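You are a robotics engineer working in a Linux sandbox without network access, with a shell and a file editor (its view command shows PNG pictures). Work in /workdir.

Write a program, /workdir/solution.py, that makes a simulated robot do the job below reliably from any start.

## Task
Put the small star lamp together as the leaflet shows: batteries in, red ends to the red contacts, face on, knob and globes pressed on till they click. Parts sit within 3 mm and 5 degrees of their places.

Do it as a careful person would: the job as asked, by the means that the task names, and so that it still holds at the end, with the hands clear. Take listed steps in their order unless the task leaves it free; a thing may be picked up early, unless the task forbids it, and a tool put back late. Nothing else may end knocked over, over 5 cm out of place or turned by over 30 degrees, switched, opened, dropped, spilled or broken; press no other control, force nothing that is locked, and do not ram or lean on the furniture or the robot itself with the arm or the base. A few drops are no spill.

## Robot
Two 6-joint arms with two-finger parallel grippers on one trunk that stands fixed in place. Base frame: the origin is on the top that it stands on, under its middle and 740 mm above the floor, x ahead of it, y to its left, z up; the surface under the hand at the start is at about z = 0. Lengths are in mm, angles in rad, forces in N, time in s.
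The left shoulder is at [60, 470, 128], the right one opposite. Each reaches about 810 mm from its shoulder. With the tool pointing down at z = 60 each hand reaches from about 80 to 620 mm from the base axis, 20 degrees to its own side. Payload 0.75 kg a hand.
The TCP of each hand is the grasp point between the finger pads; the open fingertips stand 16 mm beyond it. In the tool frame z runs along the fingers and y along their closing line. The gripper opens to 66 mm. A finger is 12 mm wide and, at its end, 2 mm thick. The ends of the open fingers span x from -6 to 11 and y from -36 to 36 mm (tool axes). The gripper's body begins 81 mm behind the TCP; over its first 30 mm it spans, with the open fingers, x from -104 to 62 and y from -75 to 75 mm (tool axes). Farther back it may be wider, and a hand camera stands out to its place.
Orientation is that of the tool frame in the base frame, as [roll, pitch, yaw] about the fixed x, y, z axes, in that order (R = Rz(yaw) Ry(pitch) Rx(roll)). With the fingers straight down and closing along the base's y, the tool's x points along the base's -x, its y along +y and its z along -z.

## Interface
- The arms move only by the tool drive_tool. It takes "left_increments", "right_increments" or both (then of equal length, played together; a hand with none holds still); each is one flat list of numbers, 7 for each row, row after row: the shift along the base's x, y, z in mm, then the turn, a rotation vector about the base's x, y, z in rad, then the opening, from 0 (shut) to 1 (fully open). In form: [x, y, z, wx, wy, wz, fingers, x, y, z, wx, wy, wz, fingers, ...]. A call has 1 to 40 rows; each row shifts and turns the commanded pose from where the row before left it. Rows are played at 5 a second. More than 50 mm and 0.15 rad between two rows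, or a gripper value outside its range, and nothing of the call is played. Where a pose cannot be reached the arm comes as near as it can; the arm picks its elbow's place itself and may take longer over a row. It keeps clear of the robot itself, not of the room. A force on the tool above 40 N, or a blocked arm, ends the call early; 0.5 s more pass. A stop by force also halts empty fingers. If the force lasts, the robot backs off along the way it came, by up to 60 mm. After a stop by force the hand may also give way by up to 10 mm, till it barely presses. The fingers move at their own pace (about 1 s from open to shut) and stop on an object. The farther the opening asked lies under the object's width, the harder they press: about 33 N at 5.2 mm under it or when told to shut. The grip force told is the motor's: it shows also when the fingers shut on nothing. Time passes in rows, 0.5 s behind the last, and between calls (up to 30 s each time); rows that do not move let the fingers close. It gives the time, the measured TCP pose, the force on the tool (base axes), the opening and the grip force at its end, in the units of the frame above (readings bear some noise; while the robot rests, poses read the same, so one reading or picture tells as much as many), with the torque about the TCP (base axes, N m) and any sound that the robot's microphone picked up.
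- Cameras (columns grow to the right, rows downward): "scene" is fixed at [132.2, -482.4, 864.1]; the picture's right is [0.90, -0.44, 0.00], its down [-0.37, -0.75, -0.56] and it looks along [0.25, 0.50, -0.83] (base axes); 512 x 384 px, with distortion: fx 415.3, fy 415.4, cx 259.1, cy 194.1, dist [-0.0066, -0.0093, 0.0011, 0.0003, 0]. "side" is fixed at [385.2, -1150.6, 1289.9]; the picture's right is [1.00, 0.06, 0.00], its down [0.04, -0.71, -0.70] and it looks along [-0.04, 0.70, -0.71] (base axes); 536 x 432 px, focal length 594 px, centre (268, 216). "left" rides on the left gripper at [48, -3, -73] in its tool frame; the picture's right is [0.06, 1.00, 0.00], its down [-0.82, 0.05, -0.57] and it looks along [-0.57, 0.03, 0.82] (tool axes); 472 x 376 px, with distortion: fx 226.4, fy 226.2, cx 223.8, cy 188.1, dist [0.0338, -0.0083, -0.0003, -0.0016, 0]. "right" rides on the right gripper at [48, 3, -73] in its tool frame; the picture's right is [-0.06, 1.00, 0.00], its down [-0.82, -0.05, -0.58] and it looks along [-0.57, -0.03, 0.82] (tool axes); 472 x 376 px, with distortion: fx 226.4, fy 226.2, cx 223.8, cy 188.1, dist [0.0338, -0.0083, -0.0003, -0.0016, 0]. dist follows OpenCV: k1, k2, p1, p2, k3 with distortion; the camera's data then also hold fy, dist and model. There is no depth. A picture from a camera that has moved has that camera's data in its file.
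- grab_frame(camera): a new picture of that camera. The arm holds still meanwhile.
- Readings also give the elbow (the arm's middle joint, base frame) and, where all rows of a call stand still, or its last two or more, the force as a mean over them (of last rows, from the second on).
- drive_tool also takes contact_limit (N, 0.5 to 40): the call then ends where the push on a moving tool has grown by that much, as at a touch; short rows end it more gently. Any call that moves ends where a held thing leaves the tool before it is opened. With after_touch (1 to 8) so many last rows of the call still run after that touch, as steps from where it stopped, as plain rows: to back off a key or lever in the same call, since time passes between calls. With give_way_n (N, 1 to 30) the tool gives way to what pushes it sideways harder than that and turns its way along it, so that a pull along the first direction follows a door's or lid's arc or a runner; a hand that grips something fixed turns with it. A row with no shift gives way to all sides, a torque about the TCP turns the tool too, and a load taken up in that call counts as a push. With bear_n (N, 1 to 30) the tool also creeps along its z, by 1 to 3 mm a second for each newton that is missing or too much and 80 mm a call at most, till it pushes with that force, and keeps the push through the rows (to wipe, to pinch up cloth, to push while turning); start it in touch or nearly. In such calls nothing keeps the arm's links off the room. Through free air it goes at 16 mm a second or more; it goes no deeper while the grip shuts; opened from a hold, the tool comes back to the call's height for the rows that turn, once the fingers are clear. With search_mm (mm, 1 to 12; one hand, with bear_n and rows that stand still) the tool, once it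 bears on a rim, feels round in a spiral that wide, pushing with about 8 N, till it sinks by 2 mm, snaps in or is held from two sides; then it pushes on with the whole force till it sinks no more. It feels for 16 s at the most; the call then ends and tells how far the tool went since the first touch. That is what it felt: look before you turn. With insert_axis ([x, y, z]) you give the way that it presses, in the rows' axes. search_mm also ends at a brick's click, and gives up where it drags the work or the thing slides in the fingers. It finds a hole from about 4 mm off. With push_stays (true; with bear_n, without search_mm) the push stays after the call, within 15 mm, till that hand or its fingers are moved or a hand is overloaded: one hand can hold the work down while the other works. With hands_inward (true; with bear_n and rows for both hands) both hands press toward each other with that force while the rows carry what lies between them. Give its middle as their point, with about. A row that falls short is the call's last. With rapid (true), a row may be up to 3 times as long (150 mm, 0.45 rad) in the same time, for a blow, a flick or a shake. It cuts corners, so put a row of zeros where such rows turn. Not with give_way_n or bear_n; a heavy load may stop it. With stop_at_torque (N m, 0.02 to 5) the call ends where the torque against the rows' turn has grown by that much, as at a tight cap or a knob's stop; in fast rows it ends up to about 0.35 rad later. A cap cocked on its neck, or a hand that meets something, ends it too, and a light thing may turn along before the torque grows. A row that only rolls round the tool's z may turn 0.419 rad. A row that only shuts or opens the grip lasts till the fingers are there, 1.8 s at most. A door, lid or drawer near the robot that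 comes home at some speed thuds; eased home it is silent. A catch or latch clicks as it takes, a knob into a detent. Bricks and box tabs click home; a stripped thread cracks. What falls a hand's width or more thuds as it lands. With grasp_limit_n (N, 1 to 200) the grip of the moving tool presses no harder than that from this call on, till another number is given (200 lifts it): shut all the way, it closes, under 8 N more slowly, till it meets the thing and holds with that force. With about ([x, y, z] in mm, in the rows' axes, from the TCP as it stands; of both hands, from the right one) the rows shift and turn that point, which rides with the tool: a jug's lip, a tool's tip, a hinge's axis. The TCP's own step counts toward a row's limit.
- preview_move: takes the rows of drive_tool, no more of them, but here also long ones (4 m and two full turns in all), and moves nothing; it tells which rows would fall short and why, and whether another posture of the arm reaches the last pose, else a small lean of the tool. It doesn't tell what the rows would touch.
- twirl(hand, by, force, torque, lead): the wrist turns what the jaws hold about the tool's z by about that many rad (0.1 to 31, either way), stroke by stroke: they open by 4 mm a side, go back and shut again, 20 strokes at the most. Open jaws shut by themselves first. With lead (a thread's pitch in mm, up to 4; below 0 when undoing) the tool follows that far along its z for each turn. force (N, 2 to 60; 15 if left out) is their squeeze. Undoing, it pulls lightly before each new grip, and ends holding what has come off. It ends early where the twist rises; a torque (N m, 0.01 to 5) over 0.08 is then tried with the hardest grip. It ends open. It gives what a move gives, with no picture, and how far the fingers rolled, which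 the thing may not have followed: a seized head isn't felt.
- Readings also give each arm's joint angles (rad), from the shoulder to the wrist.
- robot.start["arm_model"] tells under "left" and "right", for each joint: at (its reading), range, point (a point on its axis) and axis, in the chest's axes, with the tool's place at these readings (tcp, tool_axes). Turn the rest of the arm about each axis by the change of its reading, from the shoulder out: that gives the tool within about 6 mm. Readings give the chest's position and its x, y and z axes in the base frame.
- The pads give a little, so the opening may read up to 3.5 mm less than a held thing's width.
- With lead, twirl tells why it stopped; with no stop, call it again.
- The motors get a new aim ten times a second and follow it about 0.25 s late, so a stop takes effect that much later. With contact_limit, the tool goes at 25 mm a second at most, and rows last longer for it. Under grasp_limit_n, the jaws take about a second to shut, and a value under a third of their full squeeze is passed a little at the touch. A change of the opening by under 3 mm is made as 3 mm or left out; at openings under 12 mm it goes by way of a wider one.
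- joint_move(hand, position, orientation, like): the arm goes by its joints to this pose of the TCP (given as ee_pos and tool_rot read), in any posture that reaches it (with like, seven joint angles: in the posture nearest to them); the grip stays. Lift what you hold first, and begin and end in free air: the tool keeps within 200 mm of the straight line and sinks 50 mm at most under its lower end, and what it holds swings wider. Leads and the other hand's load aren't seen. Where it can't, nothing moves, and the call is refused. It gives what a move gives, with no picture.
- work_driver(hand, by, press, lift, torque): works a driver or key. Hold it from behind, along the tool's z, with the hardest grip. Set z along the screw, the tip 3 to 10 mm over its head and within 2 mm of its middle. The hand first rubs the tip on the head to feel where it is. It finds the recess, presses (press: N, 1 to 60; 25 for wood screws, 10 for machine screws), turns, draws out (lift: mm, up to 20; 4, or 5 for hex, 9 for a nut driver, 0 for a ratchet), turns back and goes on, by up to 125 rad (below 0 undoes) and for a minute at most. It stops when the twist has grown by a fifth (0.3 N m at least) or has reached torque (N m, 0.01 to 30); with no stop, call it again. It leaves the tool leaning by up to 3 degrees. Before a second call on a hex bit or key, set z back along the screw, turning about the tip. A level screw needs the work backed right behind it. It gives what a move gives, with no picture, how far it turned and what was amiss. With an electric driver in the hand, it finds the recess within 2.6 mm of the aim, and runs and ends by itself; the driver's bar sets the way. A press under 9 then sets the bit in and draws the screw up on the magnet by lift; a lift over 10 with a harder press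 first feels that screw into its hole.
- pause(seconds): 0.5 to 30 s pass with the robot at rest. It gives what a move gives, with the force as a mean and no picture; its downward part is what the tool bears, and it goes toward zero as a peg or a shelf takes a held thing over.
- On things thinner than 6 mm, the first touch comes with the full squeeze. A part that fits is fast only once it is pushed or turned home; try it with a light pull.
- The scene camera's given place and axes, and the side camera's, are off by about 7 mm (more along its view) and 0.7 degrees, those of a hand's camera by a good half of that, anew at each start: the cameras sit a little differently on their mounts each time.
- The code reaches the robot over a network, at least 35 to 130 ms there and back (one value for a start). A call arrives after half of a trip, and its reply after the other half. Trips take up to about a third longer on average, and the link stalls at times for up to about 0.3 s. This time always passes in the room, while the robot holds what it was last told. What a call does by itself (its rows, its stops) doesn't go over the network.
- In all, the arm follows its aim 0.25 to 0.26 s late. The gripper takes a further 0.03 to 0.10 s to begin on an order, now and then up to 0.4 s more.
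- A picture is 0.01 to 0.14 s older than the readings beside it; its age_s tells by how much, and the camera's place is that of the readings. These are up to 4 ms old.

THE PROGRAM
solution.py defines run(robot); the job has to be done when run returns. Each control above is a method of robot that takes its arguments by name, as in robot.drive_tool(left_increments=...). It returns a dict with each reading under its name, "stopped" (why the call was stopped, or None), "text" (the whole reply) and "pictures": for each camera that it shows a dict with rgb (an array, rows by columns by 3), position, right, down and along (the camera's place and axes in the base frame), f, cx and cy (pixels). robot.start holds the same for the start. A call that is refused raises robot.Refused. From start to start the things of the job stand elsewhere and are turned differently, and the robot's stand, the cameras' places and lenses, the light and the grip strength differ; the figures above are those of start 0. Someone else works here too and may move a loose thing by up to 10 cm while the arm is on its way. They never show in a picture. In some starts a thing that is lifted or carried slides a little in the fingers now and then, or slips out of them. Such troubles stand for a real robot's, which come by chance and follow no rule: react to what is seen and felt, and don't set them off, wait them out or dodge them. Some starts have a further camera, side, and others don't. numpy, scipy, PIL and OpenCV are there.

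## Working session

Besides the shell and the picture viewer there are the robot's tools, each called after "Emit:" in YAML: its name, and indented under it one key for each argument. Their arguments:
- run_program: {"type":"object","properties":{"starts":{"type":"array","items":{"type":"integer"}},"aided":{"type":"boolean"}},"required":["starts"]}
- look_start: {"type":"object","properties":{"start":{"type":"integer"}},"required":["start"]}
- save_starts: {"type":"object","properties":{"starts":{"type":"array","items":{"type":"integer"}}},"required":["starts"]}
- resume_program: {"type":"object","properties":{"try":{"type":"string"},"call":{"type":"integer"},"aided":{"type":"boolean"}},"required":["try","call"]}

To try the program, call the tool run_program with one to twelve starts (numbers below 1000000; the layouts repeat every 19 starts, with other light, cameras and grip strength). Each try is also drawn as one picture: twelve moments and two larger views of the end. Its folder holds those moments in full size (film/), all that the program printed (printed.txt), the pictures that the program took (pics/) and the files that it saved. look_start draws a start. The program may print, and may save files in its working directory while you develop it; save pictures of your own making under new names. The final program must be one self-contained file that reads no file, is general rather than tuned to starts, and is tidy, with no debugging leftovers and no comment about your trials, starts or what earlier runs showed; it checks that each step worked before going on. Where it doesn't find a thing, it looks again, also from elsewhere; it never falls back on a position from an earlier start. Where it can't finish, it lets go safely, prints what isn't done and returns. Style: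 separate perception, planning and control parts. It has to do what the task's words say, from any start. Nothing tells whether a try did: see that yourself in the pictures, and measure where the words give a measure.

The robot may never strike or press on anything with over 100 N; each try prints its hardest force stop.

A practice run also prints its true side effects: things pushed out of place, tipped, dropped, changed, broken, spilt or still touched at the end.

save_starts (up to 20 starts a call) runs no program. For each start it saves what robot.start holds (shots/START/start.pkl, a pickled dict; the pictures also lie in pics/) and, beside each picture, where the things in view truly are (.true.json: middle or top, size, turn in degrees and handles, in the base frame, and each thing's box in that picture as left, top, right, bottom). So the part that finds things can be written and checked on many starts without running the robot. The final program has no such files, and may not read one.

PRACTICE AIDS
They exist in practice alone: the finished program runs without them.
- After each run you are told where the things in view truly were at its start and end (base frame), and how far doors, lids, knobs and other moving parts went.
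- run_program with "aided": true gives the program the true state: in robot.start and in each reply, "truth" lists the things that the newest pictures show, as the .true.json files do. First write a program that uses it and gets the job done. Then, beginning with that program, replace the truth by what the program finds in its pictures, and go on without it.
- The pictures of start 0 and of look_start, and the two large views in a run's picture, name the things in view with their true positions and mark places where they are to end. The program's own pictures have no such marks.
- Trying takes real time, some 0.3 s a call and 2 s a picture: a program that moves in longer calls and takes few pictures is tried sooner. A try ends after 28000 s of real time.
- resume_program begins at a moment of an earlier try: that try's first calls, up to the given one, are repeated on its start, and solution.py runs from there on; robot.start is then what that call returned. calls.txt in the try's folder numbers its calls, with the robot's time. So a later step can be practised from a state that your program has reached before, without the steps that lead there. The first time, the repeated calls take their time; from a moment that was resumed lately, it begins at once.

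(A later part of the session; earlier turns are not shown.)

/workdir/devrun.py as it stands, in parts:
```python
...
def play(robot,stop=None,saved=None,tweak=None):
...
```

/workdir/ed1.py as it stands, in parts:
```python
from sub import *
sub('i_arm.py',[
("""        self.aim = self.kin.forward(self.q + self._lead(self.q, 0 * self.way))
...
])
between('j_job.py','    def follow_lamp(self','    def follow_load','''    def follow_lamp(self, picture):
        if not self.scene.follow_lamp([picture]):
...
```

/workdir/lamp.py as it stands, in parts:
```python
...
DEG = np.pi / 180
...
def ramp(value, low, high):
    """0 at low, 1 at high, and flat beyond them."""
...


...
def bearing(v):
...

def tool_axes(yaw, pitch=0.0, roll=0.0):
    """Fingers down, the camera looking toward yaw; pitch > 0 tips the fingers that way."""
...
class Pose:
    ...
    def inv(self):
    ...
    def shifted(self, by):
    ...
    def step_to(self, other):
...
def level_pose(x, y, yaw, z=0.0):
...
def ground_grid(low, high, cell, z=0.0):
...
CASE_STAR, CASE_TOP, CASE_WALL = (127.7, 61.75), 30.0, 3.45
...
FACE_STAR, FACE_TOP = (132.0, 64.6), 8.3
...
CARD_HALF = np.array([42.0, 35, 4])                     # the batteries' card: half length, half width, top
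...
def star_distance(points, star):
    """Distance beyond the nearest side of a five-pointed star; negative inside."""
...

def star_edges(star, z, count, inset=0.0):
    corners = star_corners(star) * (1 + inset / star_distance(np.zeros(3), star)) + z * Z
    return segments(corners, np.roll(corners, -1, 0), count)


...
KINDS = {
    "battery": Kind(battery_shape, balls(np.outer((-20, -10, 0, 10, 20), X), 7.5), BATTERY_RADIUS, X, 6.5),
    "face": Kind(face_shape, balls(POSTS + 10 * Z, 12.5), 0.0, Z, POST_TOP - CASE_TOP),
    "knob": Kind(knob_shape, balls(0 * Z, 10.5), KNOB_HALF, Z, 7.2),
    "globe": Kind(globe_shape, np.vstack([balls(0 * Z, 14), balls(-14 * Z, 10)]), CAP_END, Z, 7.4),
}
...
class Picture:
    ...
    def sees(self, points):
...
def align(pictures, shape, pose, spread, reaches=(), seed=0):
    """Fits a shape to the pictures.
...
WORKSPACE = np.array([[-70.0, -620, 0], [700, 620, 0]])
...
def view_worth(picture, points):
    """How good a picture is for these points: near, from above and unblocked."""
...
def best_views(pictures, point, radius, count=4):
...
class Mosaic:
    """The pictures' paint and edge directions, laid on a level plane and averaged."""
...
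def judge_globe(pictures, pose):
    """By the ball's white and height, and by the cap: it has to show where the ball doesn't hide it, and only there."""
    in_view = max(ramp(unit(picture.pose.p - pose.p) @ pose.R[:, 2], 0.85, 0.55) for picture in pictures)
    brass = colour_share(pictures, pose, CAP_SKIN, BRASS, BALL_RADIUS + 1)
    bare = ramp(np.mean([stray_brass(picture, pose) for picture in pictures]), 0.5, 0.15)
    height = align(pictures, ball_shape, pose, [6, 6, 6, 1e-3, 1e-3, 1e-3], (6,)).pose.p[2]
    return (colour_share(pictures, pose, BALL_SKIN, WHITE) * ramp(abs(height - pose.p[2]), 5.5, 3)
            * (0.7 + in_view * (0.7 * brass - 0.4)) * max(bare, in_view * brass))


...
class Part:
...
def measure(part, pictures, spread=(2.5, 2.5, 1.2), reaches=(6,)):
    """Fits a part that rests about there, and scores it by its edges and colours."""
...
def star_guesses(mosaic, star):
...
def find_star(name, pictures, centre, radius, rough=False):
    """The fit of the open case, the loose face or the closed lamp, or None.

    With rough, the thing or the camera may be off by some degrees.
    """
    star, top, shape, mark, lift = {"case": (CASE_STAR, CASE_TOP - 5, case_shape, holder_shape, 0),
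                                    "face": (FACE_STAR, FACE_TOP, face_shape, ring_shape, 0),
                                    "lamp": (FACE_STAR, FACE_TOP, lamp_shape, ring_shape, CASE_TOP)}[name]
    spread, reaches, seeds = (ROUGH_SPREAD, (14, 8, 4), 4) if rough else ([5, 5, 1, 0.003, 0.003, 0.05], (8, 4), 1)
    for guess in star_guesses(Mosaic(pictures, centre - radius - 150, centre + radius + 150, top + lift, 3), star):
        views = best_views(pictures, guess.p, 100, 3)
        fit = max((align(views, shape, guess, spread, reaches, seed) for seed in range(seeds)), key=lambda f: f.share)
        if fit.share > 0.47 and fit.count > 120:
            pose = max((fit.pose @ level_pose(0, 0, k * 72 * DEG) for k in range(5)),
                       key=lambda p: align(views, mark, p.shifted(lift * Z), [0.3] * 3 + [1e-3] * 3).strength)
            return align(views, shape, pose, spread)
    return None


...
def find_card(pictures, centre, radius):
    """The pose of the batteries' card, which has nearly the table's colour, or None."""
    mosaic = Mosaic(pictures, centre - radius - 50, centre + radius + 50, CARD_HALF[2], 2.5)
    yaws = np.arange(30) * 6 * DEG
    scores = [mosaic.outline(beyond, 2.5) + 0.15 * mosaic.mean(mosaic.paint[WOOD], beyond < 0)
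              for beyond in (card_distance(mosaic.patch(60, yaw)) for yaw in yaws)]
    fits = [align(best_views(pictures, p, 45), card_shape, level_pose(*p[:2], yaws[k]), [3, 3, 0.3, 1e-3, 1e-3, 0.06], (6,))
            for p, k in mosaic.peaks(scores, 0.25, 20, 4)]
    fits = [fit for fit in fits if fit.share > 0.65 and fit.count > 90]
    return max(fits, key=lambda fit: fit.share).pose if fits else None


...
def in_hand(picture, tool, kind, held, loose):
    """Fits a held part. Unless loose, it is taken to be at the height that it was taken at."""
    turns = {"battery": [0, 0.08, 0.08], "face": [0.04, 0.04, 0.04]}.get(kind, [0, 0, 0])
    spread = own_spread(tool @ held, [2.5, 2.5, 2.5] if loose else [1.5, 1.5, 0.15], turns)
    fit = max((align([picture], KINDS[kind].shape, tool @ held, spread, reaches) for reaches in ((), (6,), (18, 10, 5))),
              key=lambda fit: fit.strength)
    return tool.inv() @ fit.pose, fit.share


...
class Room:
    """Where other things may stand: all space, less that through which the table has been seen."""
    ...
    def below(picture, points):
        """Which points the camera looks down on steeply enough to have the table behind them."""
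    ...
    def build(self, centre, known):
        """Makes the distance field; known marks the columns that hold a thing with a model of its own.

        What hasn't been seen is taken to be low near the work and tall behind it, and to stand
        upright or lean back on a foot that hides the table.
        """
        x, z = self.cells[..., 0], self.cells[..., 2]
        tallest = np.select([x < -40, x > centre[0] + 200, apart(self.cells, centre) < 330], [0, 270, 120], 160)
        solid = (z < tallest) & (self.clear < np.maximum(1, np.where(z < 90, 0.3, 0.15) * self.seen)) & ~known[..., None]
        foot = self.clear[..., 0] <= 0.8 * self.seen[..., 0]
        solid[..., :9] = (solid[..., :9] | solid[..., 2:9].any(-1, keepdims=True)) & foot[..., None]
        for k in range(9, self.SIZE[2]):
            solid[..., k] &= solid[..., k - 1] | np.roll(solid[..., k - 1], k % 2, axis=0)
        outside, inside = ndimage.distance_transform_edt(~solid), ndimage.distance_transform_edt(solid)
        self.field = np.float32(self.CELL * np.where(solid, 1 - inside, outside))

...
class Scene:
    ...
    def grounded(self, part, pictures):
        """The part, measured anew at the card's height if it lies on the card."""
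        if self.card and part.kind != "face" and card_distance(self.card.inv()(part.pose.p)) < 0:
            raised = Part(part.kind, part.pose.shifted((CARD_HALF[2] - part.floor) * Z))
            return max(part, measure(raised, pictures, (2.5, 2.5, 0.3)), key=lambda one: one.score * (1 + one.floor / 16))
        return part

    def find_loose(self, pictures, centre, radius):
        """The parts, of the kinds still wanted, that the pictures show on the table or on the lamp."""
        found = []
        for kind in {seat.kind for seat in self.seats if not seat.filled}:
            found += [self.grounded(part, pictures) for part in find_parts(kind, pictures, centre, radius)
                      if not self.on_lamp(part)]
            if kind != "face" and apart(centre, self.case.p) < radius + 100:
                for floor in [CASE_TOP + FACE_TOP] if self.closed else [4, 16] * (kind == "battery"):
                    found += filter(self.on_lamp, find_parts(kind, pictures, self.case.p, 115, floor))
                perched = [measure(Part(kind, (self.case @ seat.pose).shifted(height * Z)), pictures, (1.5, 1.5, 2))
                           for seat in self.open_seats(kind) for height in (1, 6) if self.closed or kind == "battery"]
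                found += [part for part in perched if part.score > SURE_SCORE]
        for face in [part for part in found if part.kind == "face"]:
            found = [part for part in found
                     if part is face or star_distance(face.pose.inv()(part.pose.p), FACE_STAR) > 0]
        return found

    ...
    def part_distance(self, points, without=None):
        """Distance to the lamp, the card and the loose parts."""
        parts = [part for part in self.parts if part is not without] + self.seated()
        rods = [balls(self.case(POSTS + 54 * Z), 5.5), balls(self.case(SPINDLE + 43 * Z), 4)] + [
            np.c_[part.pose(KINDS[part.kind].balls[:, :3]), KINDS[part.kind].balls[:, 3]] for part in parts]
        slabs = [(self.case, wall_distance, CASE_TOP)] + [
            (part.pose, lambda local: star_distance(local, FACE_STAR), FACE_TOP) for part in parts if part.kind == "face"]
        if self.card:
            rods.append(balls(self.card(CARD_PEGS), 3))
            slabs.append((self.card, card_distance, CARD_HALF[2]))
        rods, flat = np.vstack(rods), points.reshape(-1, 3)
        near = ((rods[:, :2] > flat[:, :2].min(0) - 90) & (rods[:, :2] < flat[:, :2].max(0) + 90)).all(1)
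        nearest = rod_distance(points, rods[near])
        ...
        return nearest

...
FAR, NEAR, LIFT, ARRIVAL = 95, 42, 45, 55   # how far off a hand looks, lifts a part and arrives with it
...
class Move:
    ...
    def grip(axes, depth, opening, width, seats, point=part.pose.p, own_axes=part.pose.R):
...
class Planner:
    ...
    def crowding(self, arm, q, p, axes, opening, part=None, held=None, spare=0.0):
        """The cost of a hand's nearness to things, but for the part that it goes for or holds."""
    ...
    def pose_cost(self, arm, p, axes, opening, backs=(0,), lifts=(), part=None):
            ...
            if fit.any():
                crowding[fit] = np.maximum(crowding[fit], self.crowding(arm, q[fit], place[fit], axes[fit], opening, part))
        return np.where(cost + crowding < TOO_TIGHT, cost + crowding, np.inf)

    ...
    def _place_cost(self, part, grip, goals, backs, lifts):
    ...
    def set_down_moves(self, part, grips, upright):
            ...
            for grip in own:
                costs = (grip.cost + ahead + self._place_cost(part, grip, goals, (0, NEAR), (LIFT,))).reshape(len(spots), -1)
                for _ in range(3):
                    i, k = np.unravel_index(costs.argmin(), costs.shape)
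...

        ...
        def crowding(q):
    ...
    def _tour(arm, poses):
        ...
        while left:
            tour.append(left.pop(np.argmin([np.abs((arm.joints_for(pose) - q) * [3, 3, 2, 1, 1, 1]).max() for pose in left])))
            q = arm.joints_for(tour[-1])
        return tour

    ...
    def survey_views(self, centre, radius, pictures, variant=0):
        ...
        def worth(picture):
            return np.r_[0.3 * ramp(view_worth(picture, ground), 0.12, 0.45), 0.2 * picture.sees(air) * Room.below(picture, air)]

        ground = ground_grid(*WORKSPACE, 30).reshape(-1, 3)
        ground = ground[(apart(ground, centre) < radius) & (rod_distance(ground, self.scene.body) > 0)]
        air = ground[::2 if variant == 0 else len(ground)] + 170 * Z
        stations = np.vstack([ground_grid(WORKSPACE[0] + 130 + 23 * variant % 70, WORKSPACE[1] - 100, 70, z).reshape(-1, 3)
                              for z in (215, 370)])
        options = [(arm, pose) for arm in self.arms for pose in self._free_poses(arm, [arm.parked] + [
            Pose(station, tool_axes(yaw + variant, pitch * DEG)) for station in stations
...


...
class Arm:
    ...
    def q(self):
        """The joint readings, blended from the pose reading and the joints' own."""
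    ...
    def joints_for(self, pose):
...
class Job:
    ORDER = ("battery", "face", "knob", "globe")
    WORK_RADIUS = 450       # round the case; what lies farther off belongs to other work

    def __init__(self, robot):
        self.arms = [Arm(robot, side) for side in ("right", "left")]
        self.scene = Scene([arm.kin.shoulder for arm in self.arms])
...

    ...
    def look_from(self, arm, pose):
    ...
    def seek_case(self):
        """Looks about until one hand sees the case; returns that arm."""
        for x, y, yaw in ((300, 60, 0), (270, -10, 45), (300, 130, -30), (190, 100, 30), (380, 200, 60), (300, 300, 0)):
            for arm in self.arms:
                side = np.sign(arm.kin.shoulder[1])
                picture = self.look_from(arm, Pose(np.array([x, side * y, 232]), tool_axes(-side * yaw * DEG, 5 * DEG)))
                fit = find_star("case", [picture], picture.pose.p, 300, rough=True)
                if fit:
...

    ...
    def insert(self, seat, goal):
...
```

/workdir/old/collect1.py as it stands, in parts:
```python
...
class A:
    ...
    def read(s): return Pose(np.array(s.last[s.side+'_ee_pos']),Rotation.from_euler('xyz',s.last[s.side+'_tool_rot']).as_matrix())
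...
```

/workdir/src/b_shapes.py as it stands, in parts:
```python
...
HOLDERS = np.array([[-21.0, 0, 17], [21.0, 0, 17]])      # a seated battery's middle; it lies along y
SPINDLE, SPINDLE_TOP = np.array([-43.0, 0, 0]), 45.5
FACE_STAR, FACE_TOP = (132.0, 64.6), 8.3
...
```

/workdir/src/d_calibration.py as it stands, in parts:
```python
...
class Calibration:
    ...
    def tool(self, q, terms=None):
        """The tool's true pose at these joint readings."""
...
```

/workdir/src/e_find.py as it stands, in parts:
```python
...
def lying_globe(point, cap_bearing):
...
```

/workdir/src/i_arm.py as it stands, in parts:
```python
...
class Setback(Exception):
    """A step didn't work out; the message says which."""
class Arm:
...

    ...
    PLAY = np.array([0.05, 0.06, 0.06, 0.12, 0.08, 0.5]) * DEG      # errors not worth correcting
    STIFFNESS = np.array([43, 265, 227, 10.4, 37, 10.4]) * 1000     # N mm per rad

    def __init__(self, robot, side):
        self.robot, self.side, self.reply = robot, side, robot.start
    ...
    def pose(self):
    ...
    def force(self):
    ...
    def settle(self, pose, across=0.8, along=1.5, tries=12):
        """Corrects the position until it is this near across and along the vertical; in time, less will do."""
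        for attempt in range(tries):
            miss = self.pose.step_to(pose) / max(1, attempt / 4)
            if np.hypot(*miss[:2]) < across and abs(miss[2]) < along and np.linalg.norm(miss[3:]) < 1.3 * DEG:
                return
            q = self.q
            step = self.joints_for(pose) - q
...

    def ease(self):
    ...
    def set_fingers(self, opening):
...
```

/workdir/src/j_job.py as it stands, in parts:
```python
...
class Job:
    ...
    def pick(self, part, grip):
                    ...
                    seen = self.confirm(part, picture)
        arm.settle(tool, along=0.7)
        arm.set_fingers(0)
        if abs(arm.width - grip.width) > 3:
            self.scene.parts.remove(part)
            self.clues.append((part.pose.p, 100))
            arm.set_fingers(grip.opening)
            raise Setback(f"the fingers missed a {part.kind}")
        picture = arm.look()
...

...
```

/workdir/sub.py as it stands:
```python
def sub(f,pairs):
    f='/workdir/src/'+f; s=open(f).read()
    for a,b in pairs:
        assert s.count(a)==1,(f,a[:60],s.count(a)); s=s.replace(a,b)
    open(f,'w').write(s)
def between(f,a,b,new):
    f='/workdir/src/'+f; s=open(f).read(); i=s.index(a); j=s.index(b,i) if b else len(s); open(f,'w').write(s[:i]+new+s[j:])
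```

```bash
cd /workdir && python3 - <<'E'
from sub import *
sub('i_arm.py',[('''        """Corrects the position until it is this near across and along the vertical; in time, less will do."""
        for attempt in range(tries):
            miss = self.pose.step_to(pose) / max(1, attempt / 4)
            if np.hypot(*miss[:2]) < across and abs(miss[2]) < along and np.linalg.norm(miss[3:]) < 1.3 * DEG:
                return
''','''        """Corrects the position until it is this near across and along the vertical, or the hand rests on something.

        After some tries, less will do.
        """
        for attempt in range(tries):
            miss = self.pose.step_to(pose) / max(1, attempt / 4)
            near = np.hypot(*miss[:2]) < across and abs(miss[2]) < along and np.linalg.norm(miss[3:]) < 1.3 * DEG
            if near or self.force[2] > self.RESTING:
                return
'''),('''    STIFFNESS = np.array([43, 265, 227, 10.4, 37, 10.4]) * 1000     # N mm per rad
''','''    STIFFNESS = np.array([43, 265, 227, 10.4, 37, 10.4]) * 1000     # N mm per rad
    RESTING = 12                                                    # N, more than friction alone makes up
''')])
sub('j_job.py',[('''        arm.settle(tool, along=0.7)
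        arm.set_fingers(0)
''','''        arm.settle(tool, along=0.7)
        if arm.pose.p[2] > tool.p[2] + 4.5:
            arm.ease()
            self.clues.append((part.pose.p, 60))
            raise Setback(f"the fingers can't get down beside a {part.kind}")
        arm.set_fingers(0)
''')])
E
python3 build.py; cat build.py; cat src/c_vision.py src/d_calibration.py; awk 'length>120 {print FILENAME": "FNR": "length}' src/*.py
```

```text
import glob,sys
src=''.join(open(f).read() for f in sorted(glob.glob('/workdir/src/[a-z]_*.py')))
open('/workdir/lamp.py','w').write(src)
if len(sys.argv)>1 and sys.argv[1]=='final': open('/workdir/solution.py','w').write(src)


# ======================================================================
# Perception: pictures, and laying a shape over them
# ======================================================================

def sample(image, pixels):
    """The image's values at an array of pixels of any shape."""
    flat = np.asarray(pixels, np.float32).reshape(-1, 2)
    padded = np.zeros((len(flat) // 1024 + 1, 1024, 2), np.float32)
    padded.reshape(-1, 2)[:len(flat)] = flat
    values = cv2.remap(image, padded, None, cv2.INTER_LINEAR).reshape((-1,) + image.shape[2:])
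    return values[:len(flat)].reshape(np.shape(pixels)[:-1] + image.shape[2:])


class Picture:
    """A picture with its lens, its camera's pose and a mask of what isn't blocked."""

    def __init__(self, data, pose, joints=None):
        self.data, self.pose, self.joints = data, pose, joints
        self.rgb = np.asarray(data["rgb"], np.uint8)
        self.light = cv2.GaussianBlur((self.rgb / np.float32(255)) ** 2.4, (0, 0), 0.6)
        self.focal = np.array([data["f"], data.get("fy", data["f"])])
        self.centre = np.array([data["cx"], data["cy"]]) - 0.5
        self.dist = np.array(data.get("dist", np.zeros(5)))
        self.free = np.pad(np.full(np.subtract(self.rgb.shape[:2], 6), 255, np.uint8), 3)
        self.glare = cv2.erode(np.uint8(self.light.min(-1) > 0.8), np.ones((3, 3)))
        self.paint = None       # see Palette

    def hues(self):
        """Red and blue against green, and the brightness, all as logarithms."""
        logs = np.log(cv2.GaussianBlur(np.float32(self.rgb), (0, 0), 0.7) + 8)
        return np.dstack([logs[..., 0] - logs[..., 1], logs[..., 2] - logs[..., 1], logs.mean(-1)])

    def paint_at(self, pixels):
        return sample(self.paint, pixels) / np.float32(127) - 1

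    def moved(self, pose):
        """The same picture, as if its camera were elsewhere."""
        other = copy.copy(self)
        other.pose = pose
        return other

    def project(self, points):
        local = (points - self.pose.p) @ self.pose.R
        depth = np.maximum(local[..., 2], 1)
        x, y = local[..., 0] / depth, local[..., 1] / depth
        k1, k2, p1, p2, k3 = self.dist
        r2 = np.minimum(x * x + y * y, 3)
        gain = 1 + r2 * (k1 + r2 * (k2 + r2 * k3))
        bent = np.stack([x * gain + 2 * p1 * x * y + p2 * (r2 + 2 * x * x),
                         y * gain + 2 * p2 * x * y + p1 * (r2 + 2 * y * y)], -1)
        return np.where(local[..., 2:] > 1, np.clip(bent * self.focal + self.centre, -5e3, 5e3), -5e3)

    def open_at(self, pixels):
        return sample(self.free, pixels) > 252

    def sees(self, points):
        return self.open_at(self.project(points))

    def block(self, pixels, margin):
        hull = cv2.convexHull(np.round(pixels).astype(np.int32))
        cv2.fillConvexPoly(self.free, hull, 0)
        cv2.polylines(self.free, [hull], True, 0, 2 * margin)

    def block_fingers(self, tool, opening, margin):
        for corners in finger_corners(opening):
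            near, far, far_root, near_root = self.project(tool(corners))
            self.block([near, far, far + 4 * (far_root - far), near + 6 * (near_root - near)], margin)


@dataclass
class Fit:
    pose: Pose
    weight: np.ndarray      # information on a nudge in the thing's own frame, in 1 / pixel^2
    share: float            # of the edge points in view, those found in their places
    strength: float         # the same, with each point counted by how distinct its edge is
    count: int


def moved_by(pose, step):
    """The pose after a small step in its own frame."""
    return pose @ Pose(step[:3], turn(step[3:]))


def edge_profiles(pictures, shape, pose, offsets):
    """Edge strength across each edge point in view, and the pixels it moves by a step of the pose."""
    strengths, motions = [np.zeros((0, len(offsets)))], [np.zeros((0, 6))]
    for picture in pictures:
        edges = shape(pose.inv()(picture.pose.p))
        pixels = picture.project(pose(edges[0]))
        shown = picture.open_at(pixels)
        if offsets[-1] < 3:
            shown &= sample(picture.glare, pixels) == 0
        (points, tangents), pixels = kept(edges, shown), pixels[shown]
        along = unit(picture.project(pose(points + 0.1 * tangents)) - pixels)
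        across = along[:, ::-1] * [1, -1]
        spots = pixels[:, None] + across[:, None] * offsets[:, None]
        before, after = (sum(sample(picture.light, spots + (side * across + k * along)[:, None])
                             for k in (-0.8, 0, 0.8)) / 3 for side in (-0.5, 0.5))
        level = ndimage.uniform_filter1d((before + after).mean(-1) / 2, int(5 / (offsets[1] - offsets[0])), axis=1)
        if offsets[-1] < 3:
            level = level.mean(1, keepdims=True)
        strengths.append(np.linalg.norm(after - before, axis=-1) / (3 * level + 0.04) * picture.open_at(spots))
        slope = np.stack([np.sum((picture.project(pose(points + 0.01 * e)) - pixels) * across, 1) / 0.01
                          for e in np.eye(3)], 1)
        motions.append(np.hstack([slope, np.cross(points, slope)]))
    return np.vstack(strengths), np.vstack(motions)


def search_shape(pictures, shape, pose, spread, reaches, seed=0):
    """Coarse stage: a random search for the pose whose edges gather the most strength."""
    rng, prior = np.random.default_rng(seed), np.diag(1 / np.square(spread))
    gone = np.zeros(6)
    for reach in reaches:
        offsets = np.arange(-reach - 4, reach + 4.1, 0.5)
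        strength, motion = edge_profiles(pictures, shape, pose, offsets)
        if len(motion) < 8:
            break
        strength = strength / (strength + 0.08)
        strength -= 0.7 * ndimage.uniform_filter1d(strength, 15, axis=1)
        mean = np.zeros(6)
        scatter = np.linalg.inv(prior + motion.T @ motion / len(motion) / (reach / 3) ** 2)
        for _ in range(7):
            width = max(0.5, np.sqrt(np.sum(motion @ scatter * motion) / len(motion)) / 3.5)
            smooth = ndimage.gaussian_filter1d(strength, 2 * width, axis=1)
            steps = mean + rng.standard_normal((500, 6)) @ np.linalg.cholesky(scatter).T
            cells = np.clip(np.round(2 * (steps @ motion.T - offsets[0])).astype(int), 0, len(offsets) - 1)
            score = smooth[np.arange(len(motion)), cells].sum(1) - 0.1 * np.square((steps + gone) / spread).sum(1)
            best = steps[np.argsort(-score)[:40]]
            mean, scatter = best.mean(0), 0.75 * np.cov(best.T) + 0.25 * scatter
        pose, gone = moved_by(pose, mean), gone + mean
    return pose, gone


def align(pictures, shape, pose, spread, reaches=(), seed=0):
    """Fits a shape to the pictures.

    spread is how far the pose may be off along and about its own axes; reaches are the pixel
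    ranges of the coarse passes that are needed to get within a pixel or two.
    """
    spread = np.asarray(spread, float)
    pose, gone = search_shape(pictures, shape, pose, spread, reaches, seed)
    prior = np.diag(1 / np.square(spread))
    for reach in (2.0, 1.5, 1.2):
        offsets = np.arange(-reach - 0.5, reach + 0.6, 0.25)
        strength, motion = edge_profiles(pictures, shape, pose, offsets)
        if len(motion) < 8:
            return Fit(pose, np.zeros((6, 6)), 0.0, 0.0, 0)
        left, middle, right = strength[:, :-2], strength[:, 1:-1], strength[:, 2:]
        peaks = (middle >= left) & (middle > right) & (middle > 0.03)
        at = np.arange(len(motion)), np.argmax(peaks * middle * np.exp(-(offsets[1:-1] / reach) ** 2), 1)
        bend = np.minimum(left[at] - 2 * middle[at] + right[at], -1e-9)
        found = np.where(peaks[at], offsets[1:-1][at[1]] + 0.125 * (left[at] - right[at]) / bend, 0)
        step = np.zeros(6)
        for _ in range(5):
            miss = motion @ step - found
            trust = peaks[at] / (1 + (miss / 0.5) ** 2)
            weight = motion.T @ (motion * trust[:, None])
            step = np.linalg.solve(weight + prior, motion.T @ (trust * found) - prior @ gone)
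        pose, gone = moved_by(pose, step), gone + step
    met = peaks[at] & (np.abs(miss) < 0.7)
    return Fit(pose, weight, met.mean(), np.mean(met * middle[at] / (middle[at] + 0.08)), len(miss))


# ======================================================================
# Perception: where a hand and its camera truly are
# ======================================================================

class Calibration:
    """Learns, from views of the case and of the fingers, how an arm's readings are off.

    The terms: six joint zeros, the camera's seat (six), the give of shoulder and elbow under
    the arm's weight, and the shift (three) and tilt (two) of the arm's foot.
    """

    SPREAD = np.r_[[0.025, 0.012, 0.012, 0.05, 0.035, 0.04], [4.5] * 3, [0.007] * 3,
                   [0.008, 0.004], [3.0] * 3, [0.005] * 2]

    def __init__(self, kinematics, seat):
        self.kin, self.given_seat = kinematics, seat
        self.terms = np.zeros(len(self.SPREAD))
        self.sightings = []         # joint readings, the case's pose in the camera's frame, weight
        self.fingers = None         # the tool's pose in the camera's frame, weight

    def seat(self, terms=None):
        """The camera's pose in the tool frame."""
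        return self.given_seat.nudged((self.terms if terms is None else terms)[6:12])

    def _errors(self, q, terms):
        return terms[:6] + np.r_[0, terms[12:14], 0, 0, 0] * self.kin.levers(q)

    def _foot(self, terms):
        tilt = turn([*terms[17:19], 0])
        return Pose(self.kin.shoulder - tilt @ self.kin.shoulder + terms[14:17], tilt)

    def tool(self, q, terms=None):
        """The tool's true pose at these joint readings."""
        terms = self.terms if terms is None else terms
        return self._foot(terms) @ self.kin.forward(q + self._errors(q, terms))

    def tools(self, q):
        """The same as places and axes, for many rows of readings."""
        foot, (p, axes) = self._foot(self.terms), self.kin.links(q + self._errors(q, self.terms))[2:]
        return foot(p), foot.R @ axes

    def readings(self, p, axes):
        """The joint readings at which the tool truly has these poses."""
        back = self._foot(self.terms).inv()
        true = self.kin.inverse(back(p), back.R @ axes)
        return true - self._errors(true - self.terms[:6], self.terms)

    @staticmethod
    def _whitener(fit, floor):
        scatter = np.linalg.inv(fit.weight + 1e-6 * np.eye(6)) * 0.4 ** 2 + np.diag(np.square(floor))
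        return np.linalg.cholesky(np.linalg.inv(scatter)).T

    def add_case(self, picture, fit):
        self.sightings.append((picture.joints, picture.pose.inv() @ fit.pose,
                               self._whitener(fit, [0.15] * 3 + [0.001] * 3)))

    def add_fingers(self, pictures):
        """Finds the open fingers in the median of pictures with unlike backgrounds."""
        picture = Picture(dict(pictures[0].data, rgb=np.median([p.rgb for p in pictures], 0)), self.seat())
        fit = align([picture], finger_shape, level_pose(0, 0, 0), [2, 2, 2, 0.01, 0.01, 0.02], (8, 4))
        if fit.share < 0.6:
            fit = max((align([picture], finger_shape, level_pose(0, 0, 0), [4, 4, 4, 0.015, 0.015, 0.03],
                             (20, 10, 5), seed) for seed in range(5)), key=lambda other: other.share)
        self.fingers = picture.pose.inv() @ fit.pose, self._whitener(fit, [0.05] * 3 + [0.0005] * 3)

    def misses(self, terms, case):
        """A row of weighted misfits for each sighting, the fingers' last."""
        seat, origin, inverse = self.seat(terms), level_pose(0, 0, 0), case.inv()
        rows = [white @ origin.step_to(inverse @ self.tool(q, terms) @ seat @ seen)
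                for q, seen, white in self.sightings]
        if self.fingers:
            rows.append(self.fingers[1] @ origin.step_to(seat @ self.fingers[0]))
        return np.reshape(rows, (-1, 6))

    def weed(self, case):
        """Drops the sightings that don't agree with the others."""
        misfits = np.sqrt(np.square(self.misses(self.terms, case)).mean(1))
        self.sightings = [sighting for sighting, misfit in zip(self.sightings, misfits) if misfit < 4]


def solve_calibrations(calibrations, case):
    """Fits the arms' terms together with the case's level pose, and returns that pose."""
    def costs(x):
        misses = [c.misses(terms, level_pose(*x[:3])).ravel()
                  for c, terms in zip(calibrations, x[3:].reshape(len(calibrations), -1))]
        return np.r_[3 * np.arcsinh(np.concatenate(misses) / 3), (x - middle) / spread]

    spread = np.r_[60, 60, 0.2, np.tile(Calibration.SPREAD, len(calibrations))]
    start = np.r_[case.p[:2], case.yaw, np.ravel([c.terms for c in calibrations])]
    middle = np.r_[start[:3], np.zeros(len(start) - 3)]
    x = least_squares(costs, start, x_scale=spread, max_nfev=20, ftol=1e-4).x
    for calibration, terms in zip(calibrations, x[3:].reshape(len(calibrations), -1)):
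        calibration.terms = terms
    return level_pose(*x[:3])
src/e_find.py: 212: 121
src/e_find.py: 305: 124
src/e_find.py: 330: 121
src/e_find.py: 383: 121
src/f_scene.py: 40: 121
src/f_scene.py: 142: 122
src/f_scene.py: 185: 122
src/g_plan.py: 147: 123
src/g_plan.py: 234: 125
src/g_plan.py: 315: 126
src/g_plan.py: 338: 129
src/g_plan.py: 343: 123
```

```bash
cd /workdir && python3 - <<'E'
from sub import *
sub('e_find.py',[
('''    """By the ball's white and height, and by the cap: it has to show where the ball doesn't hide it, and only there."""''',
 '''    """By the ball's white and height, and by the cap, which has to show where it should and only there."""'''),
('''    for guess in star_guesses(Mosaic(pictures, centre - radius - 150, centre + radius + 150, top + lift, 3), star):
''','''    mosaic = Mosaic(pictures, centre - radius - 150, centre + radius + 150, top + lift, 3)
    for guess in star_guesses(mosaic, star):
'''),
('''    fits = [align(best_views(pictures, p, 45), card_shape, level_pose(*p[:2], yaws[k]), [3, 3, 0.3, 1e-3, 1e-3, 0.06], (6,))
''','''    spread = [3, 3, 0.3, 1e-3, 1e-3, 0.06]
    fits = [align(best_views(pictures, p, 45), card_shape, level_pose(*p[:2], yaws[k]), spread, (6,))
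'''),
('''    fit = max((align([picture], KINDS[kind].shape, tool @ held, spread, reaches) for reaches in ((), (6,), (18, 10, 5))),
              key=lambda fit: fit.strength)
''','''    fit = max((align([picture], KINDS[kind].shape, tool @ held, spread, reaches)
               for reaches in ((), (6,), (18, 10, 5))), key=lambda fit: fit.strength)
''')])
sub('f_scene.py',[
('''        solid = (z < tallest) & (self.clear < np.maximum(1, np.where(z < 90, 0.3, 0.15) * self.seen)) & ~known[..., None]
''','''        unclear = self.clear < np.maximum(1, np.where(z < 90, 0.3, 0.15) * self.seen)
        solid = (z < tallest) & unclear & ~known[..., None]
'''),
('''            raised = Part(part.kind, part.pose.shifted((CARD_HALF[2] - part.floor) * Z))
            return max(part, measure(raised, pictures, (2.5, 2.5, 0.3)), key=lambda one: one.score * (1 + one.floor / 16))
''','''            raised = Part(part.kind, part.pose.shifted((CARD_HALF[2] - part.floor) * Z))
            raised = measure(raised, pictures, (2.5, 2.5, 0.3))
            return max(part, raised, key=lambda one: one.score * (1 + one.floor / 16))
'''),
('''        slabs = [(self.case, wall_distance, CASE_TOP)] + [
            (part.pose, lambda local: star_distance(local, FACE_STAR), FACE_TOP) for part in parts if part.kind == "face"]
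''','''        slabs = [(self.case, wall_distance, CASE_TOP)]
        slabs += [(part.pose, face_distance, FACE_TOP) for part in parts if part.kind == "face"]
'''),
('''            found = [part for part in found
                     if part is face or star_distance(face.pose.inv()(part.pose.p), FACE_STAR) > 0]
''','''            found = [part for part in found if part is face or face_distance(face.pose.inv()(part.pose.p)) > 0]
''')])
sub('b_shapes.py',[('''def star_edges(''','''def face_distance(points):
    return star_distance(points, FACE_STAR)


def star_edges(''')])
sub('g_plan.py',[
('''                crowding[fit] = np.maximum(crowding[fit], self.crowding(arm, q[fit], place[fit], axes[fit], opening, part))
''','''                here = self.crowding(arm, q[fit], place[fit], axes[fit], opening, part)
                crowding[fit] = np.maximum(crowding[fit], here)
'''),
('''                costs = (grip.cost + ahead + self._place_cost(part, grip, goals, (0, NEAR), (LIFT,))).reshape(len(spots), -1)
''','''                costs = grip.cost + ahead + self._place_cost(part, grip, goals, (0, NEAR), (LIFT,))
                costs = costs.reshape(len(spots), -1)
'''),
('''            tour.append(left.pop(np.argmin([np.abs((arm.joints_for(pose) - q) * [3, 3, 2, 1, 1, 1]).max() for pose in left])))
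''','''            ways = [np.abs((arm.joints_for(pose) - q) * [3, 3, 2, 1, 1, 1]).max() for pose in left]
            tour.append(left.pop(np.argmin(ways)))
'''),
('''            return np.r_[0.3 * ramp(view_worth(picture, ground), 0.12, 0.45), 0.2 * picture.sees(air) * Room.below(picture, air)]
''','''            return np.r_[0.3 * ramp(view_worth(picture, ground), 0.12, 0.45),
                         0.2 * picture.sees(air) * Room.below(picture, air)]
'''),
('''        stations = np.vstack([ground_grid(WORKSPACE[0] + 130 + 23 * variant % 70, WORKSPACE[1] - 100, 70, z).reshape(-1, 3)
                              for z in (215, 370)])
''','''        low, high = WORKSPACE[0] + 130 + 23 * variant % 70, WORKSPACE[1] - 100
        stations = np.vstack([ground_grid(low, high, 70, z).reshape(-1, 3) for z in (215, 370)])
''')])
sub('j_job.py',[('''        for x, y, yaw in ((300, 60, 0), (270, -10, 45), (300, 130, -30), (190, 100, 30), (380, 200, 60), (300, 300, 0)):
            for arm in self.arms:
                side = np.sign(arm.kin.shoulder[1])
                picture = self.look_from(arm, Pose(np.array([x, side * y, 232]), tool_axes(-side * yaw * DEG, 5 * DEG)))
''','''        for x, y, yaw in self.LOOKOUTS:
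            for arm in self.arms:
                side = np.sign(arm.kin.shoulder[1])
                lookout = Pose(np.array([x, side * y, 232]), tool_axes(-side * yaw * DEG, 5 * DEG))
                picture = self.look_from(arm, lookout)
'''),('''    WORK_RADIUS = 450       # round the case; what lies farther off belongs to other work
''','''    WORK_RADIUS = 450       # round the case; what lies farther off belongs to other work
    # Where a hand looks from at first: ahead, out to its own side, and how many degrees inward.
    LOOKOUTS = ((300, 60, 0), (270, -10, 45), (300, 130, -30), (190, 100, 30), (380, 200, 60), (300, 300, 0))
''')])
sub('i_arm.py',[('''        """Corrects the position until it is this near across and along the vertical, or the hand rests on something.

        After some tries, less will do.
        """''','''        """Corrects the position until it is this near across and along the vertical, or rests on something.

        After some tries, less will do.
        """''')])
E
python3 build.py; awk 'length>120 {print FILENAME": "FNR": "length}' src/*.py; python3 -c "import lamp"; cat > solution.py <<'E'
import sys; sys.path.insert(0,'/workdir')
import devrun
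def run(robot): devrun.play(robot)
E
python3 - <<'E'
import ast,re
src=open('/workdir/lamp.py').read(); t=ast.parse(src)
names=set()
for n in ast.walk(t):
    if isinstance(n,(ast.FunctionDef,ast.ClassDef)): names.add(n.name)
for n in t.body:
    if isinstance(n,ast.Assign):
        for x in ast.walk(n.targets[0]):
            if isinstance(x,ast.Name): names.add(x.id)
print([n for n in sorted(names) if len(re.findall(r'\b'+n+r'\b',src))<2])
E
cat layouts.txt | head -30
```

```text
src/e_find.py: 212: 121
src/e_find.py: 332: 121
['SPINDLE_TOP', '__call__', '__matmul__']
0 ['scene', 'right', 'left', 'side'] [287.0, 18.4, 211.1] [294.1, -197.0, 282.5] [-0.0, -0.1, 128.0] [ 132.2 -482.4  864.1] (384, 512, 3) (376, 472, 3) 226.4
     battery [199.0, -268.0, 7.0] [50.0, 14.0, 14.0] -57.0 0
     battery [467.0, -183.0, 7.0] [50.0, 14.0, 14.0] -55.0 0
     battery card [426.0, -255.0, 6.0] [70.0, 84.0, 12.0] -90.0 0
     cinnamon tin [308.0, -385.0, 43.0] [48.0, 48.0, 85.0] -124.0 0
     cloves tin [228.0, -385.0, 43.0] [48.0, 48.0, 85.0] -56.0 0
     dimmer knob [515.0, -256.0, 7.0] [18.0, 18.0, 14.0] -99.0 0
     lamp globe [282.0, -191.0, 13.0] [28.0, 27.0, 34.0] 32.0 77
     lamp globe [340.0, -265.0, 13.0] [28.0, 27.0, 34.0] 9.0 77
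     lamp globe [119.0, -220.0, 13.0] [28.0, 27.0, 34.0] -68.0 77
     lamp globe [566.0, -246.0, 13.0] [28.0, 27.0, 34.0] 72.0 77
     lamp globe [255.0, -293.0, 13.0] [28.0, 27.0, 34.0] 26.0 77
     lamp globe [364.0, -188.0, 13.0] [28.0, 27.0, 34.0] -162.0 77
     leaflet [631.0, 20.0, 133.0] [420.0, 193.0, 265.0] -90.0 0
     poppy seeds tin [388.0, -385.0, 43.0] [48.0, 48.0, 85.0] -107.0 0
     star face plate [348.0, 253.0, 10.0] [251.0, 239.0, 20.0] -54.0 0
     star lamp case [315.0, -30.0, 29.0] [243.0, 232.0, 58.0] -90.0 0
1 ['scene', 'right', 'left', 'side'] [339.2, 94.8, 211.8] [295.0, -195.3, 297.5] [-0.0, 0.2, 128.0] [  7.4 740.  884.6] (384, 512, 3) (376, 472, 3) 226.4
     battery [576.0, -203.0, 7.0] [50.0, 14.0, 14.0] -178.0 0
     battery [359.0, -174.0, 7.0] [50.0, 14.0, 14.0] -121.0 0
     cinnamon tin [308.0, -285.0, 43.0] [48.0, 48.0, 85.0] -124.0 0
     cloves tin [228.0, -285.0, 43.0] [48.0, 48.0, 85.0] -56.0 0
     dimmer knob [326.0, -97.0, 7.0] [18.0, 18.0, 14.0] 127.0 0
     lamp globe [202.0, -109.0, 13.0] [28.0, 27.0, 34.0] 17.0 77
     lamp globe [301.0, -175.0, 13.0] [28.0, 27.0, 34.0] -85.0 77
     lamp globe [142.0, -120.0, 13.0] [28.0, 27.0, 34.0] -149.0 77
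     lamp globe [132.0, -274.0, 13.0] [28.0, 27.0, 34.0] -8.0 77
     lamp globe [104.0, -216.0, 13.0] [28.0, 27.0, 34.0] 167.0 77
     lamp globe [566.0, -152.0, 13.0] [28.0, 27.0, 34.0] -173.0 77
     leaflet [628.0, 129.0, 133.0] [420.0, 193.0, 265.0] -90.0 0
```

```bash
cd /workdir && sed -n '212p;332p' src/e_find.py; grep -n "SPINDLE_TOP" src/*.py; python3 - <<'E'
from sub import *
sub('b_shapes.py',[("SPINDLE, SPINDLE_TOP = np.array([-43.0, 0, 0]), 45.5","SPINDLE = np.array([-43.0, 0, 0])")])
E
```

```text
    turns = {"battery": [0, 0.03, 0.1], "face": [0.01, 0.01, 0.04]}.get(kind, [0.15, 0.02, 0] if part.lying else [0] * 3)
    others = [Part("globe", lying_globe(globe.pose.p, bearing(-globe.pose.R[:, 2]) + swing)) for swing in (-0.5, 0, 0.5)]
src/b_shapes.py:11:SPINDLE, SPINDLE_TOP = np.array([-43.0, 0, 0]), 45.5
```

```bash
cd /workdir && python3 - <<'E'
from sub import *
sub('e_find.py',[('''    turns = {"battery": [0, 0.03, 0.1], "face": [0.01, 0.01, 0.04]}.get(kind, [0.15, 0.02, 0] if part.lying else [0] * 3)
''','''    turns = {"battery": [0, 0.03, 0.1], "face": [0.01, 0.01, 0.04]}.get(kind, part.lying * np.array([0.15, 0.02, 0]))
'''),('''    others = [Part("globe", lying_globe(globe.pose.p, bearing(-globe.pose.R[:, 2]) + swing)) for swing in (-0.5, 0, 0.5)]
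''','''    cap = bearing(-globe.pose.R[:, 2])
    others = [Part("globe", lying_globe(globe.pose.p, cap + swing)) for swing in (-0.5, 0, 0.5)]
''')])
E
python3 build.py; awk 'length>120 {print FILENAME": "FNR": "length}' src/*.py; python3 -c "import lamp"; cp -r src src_bak_027
```

```text
(no output)
```

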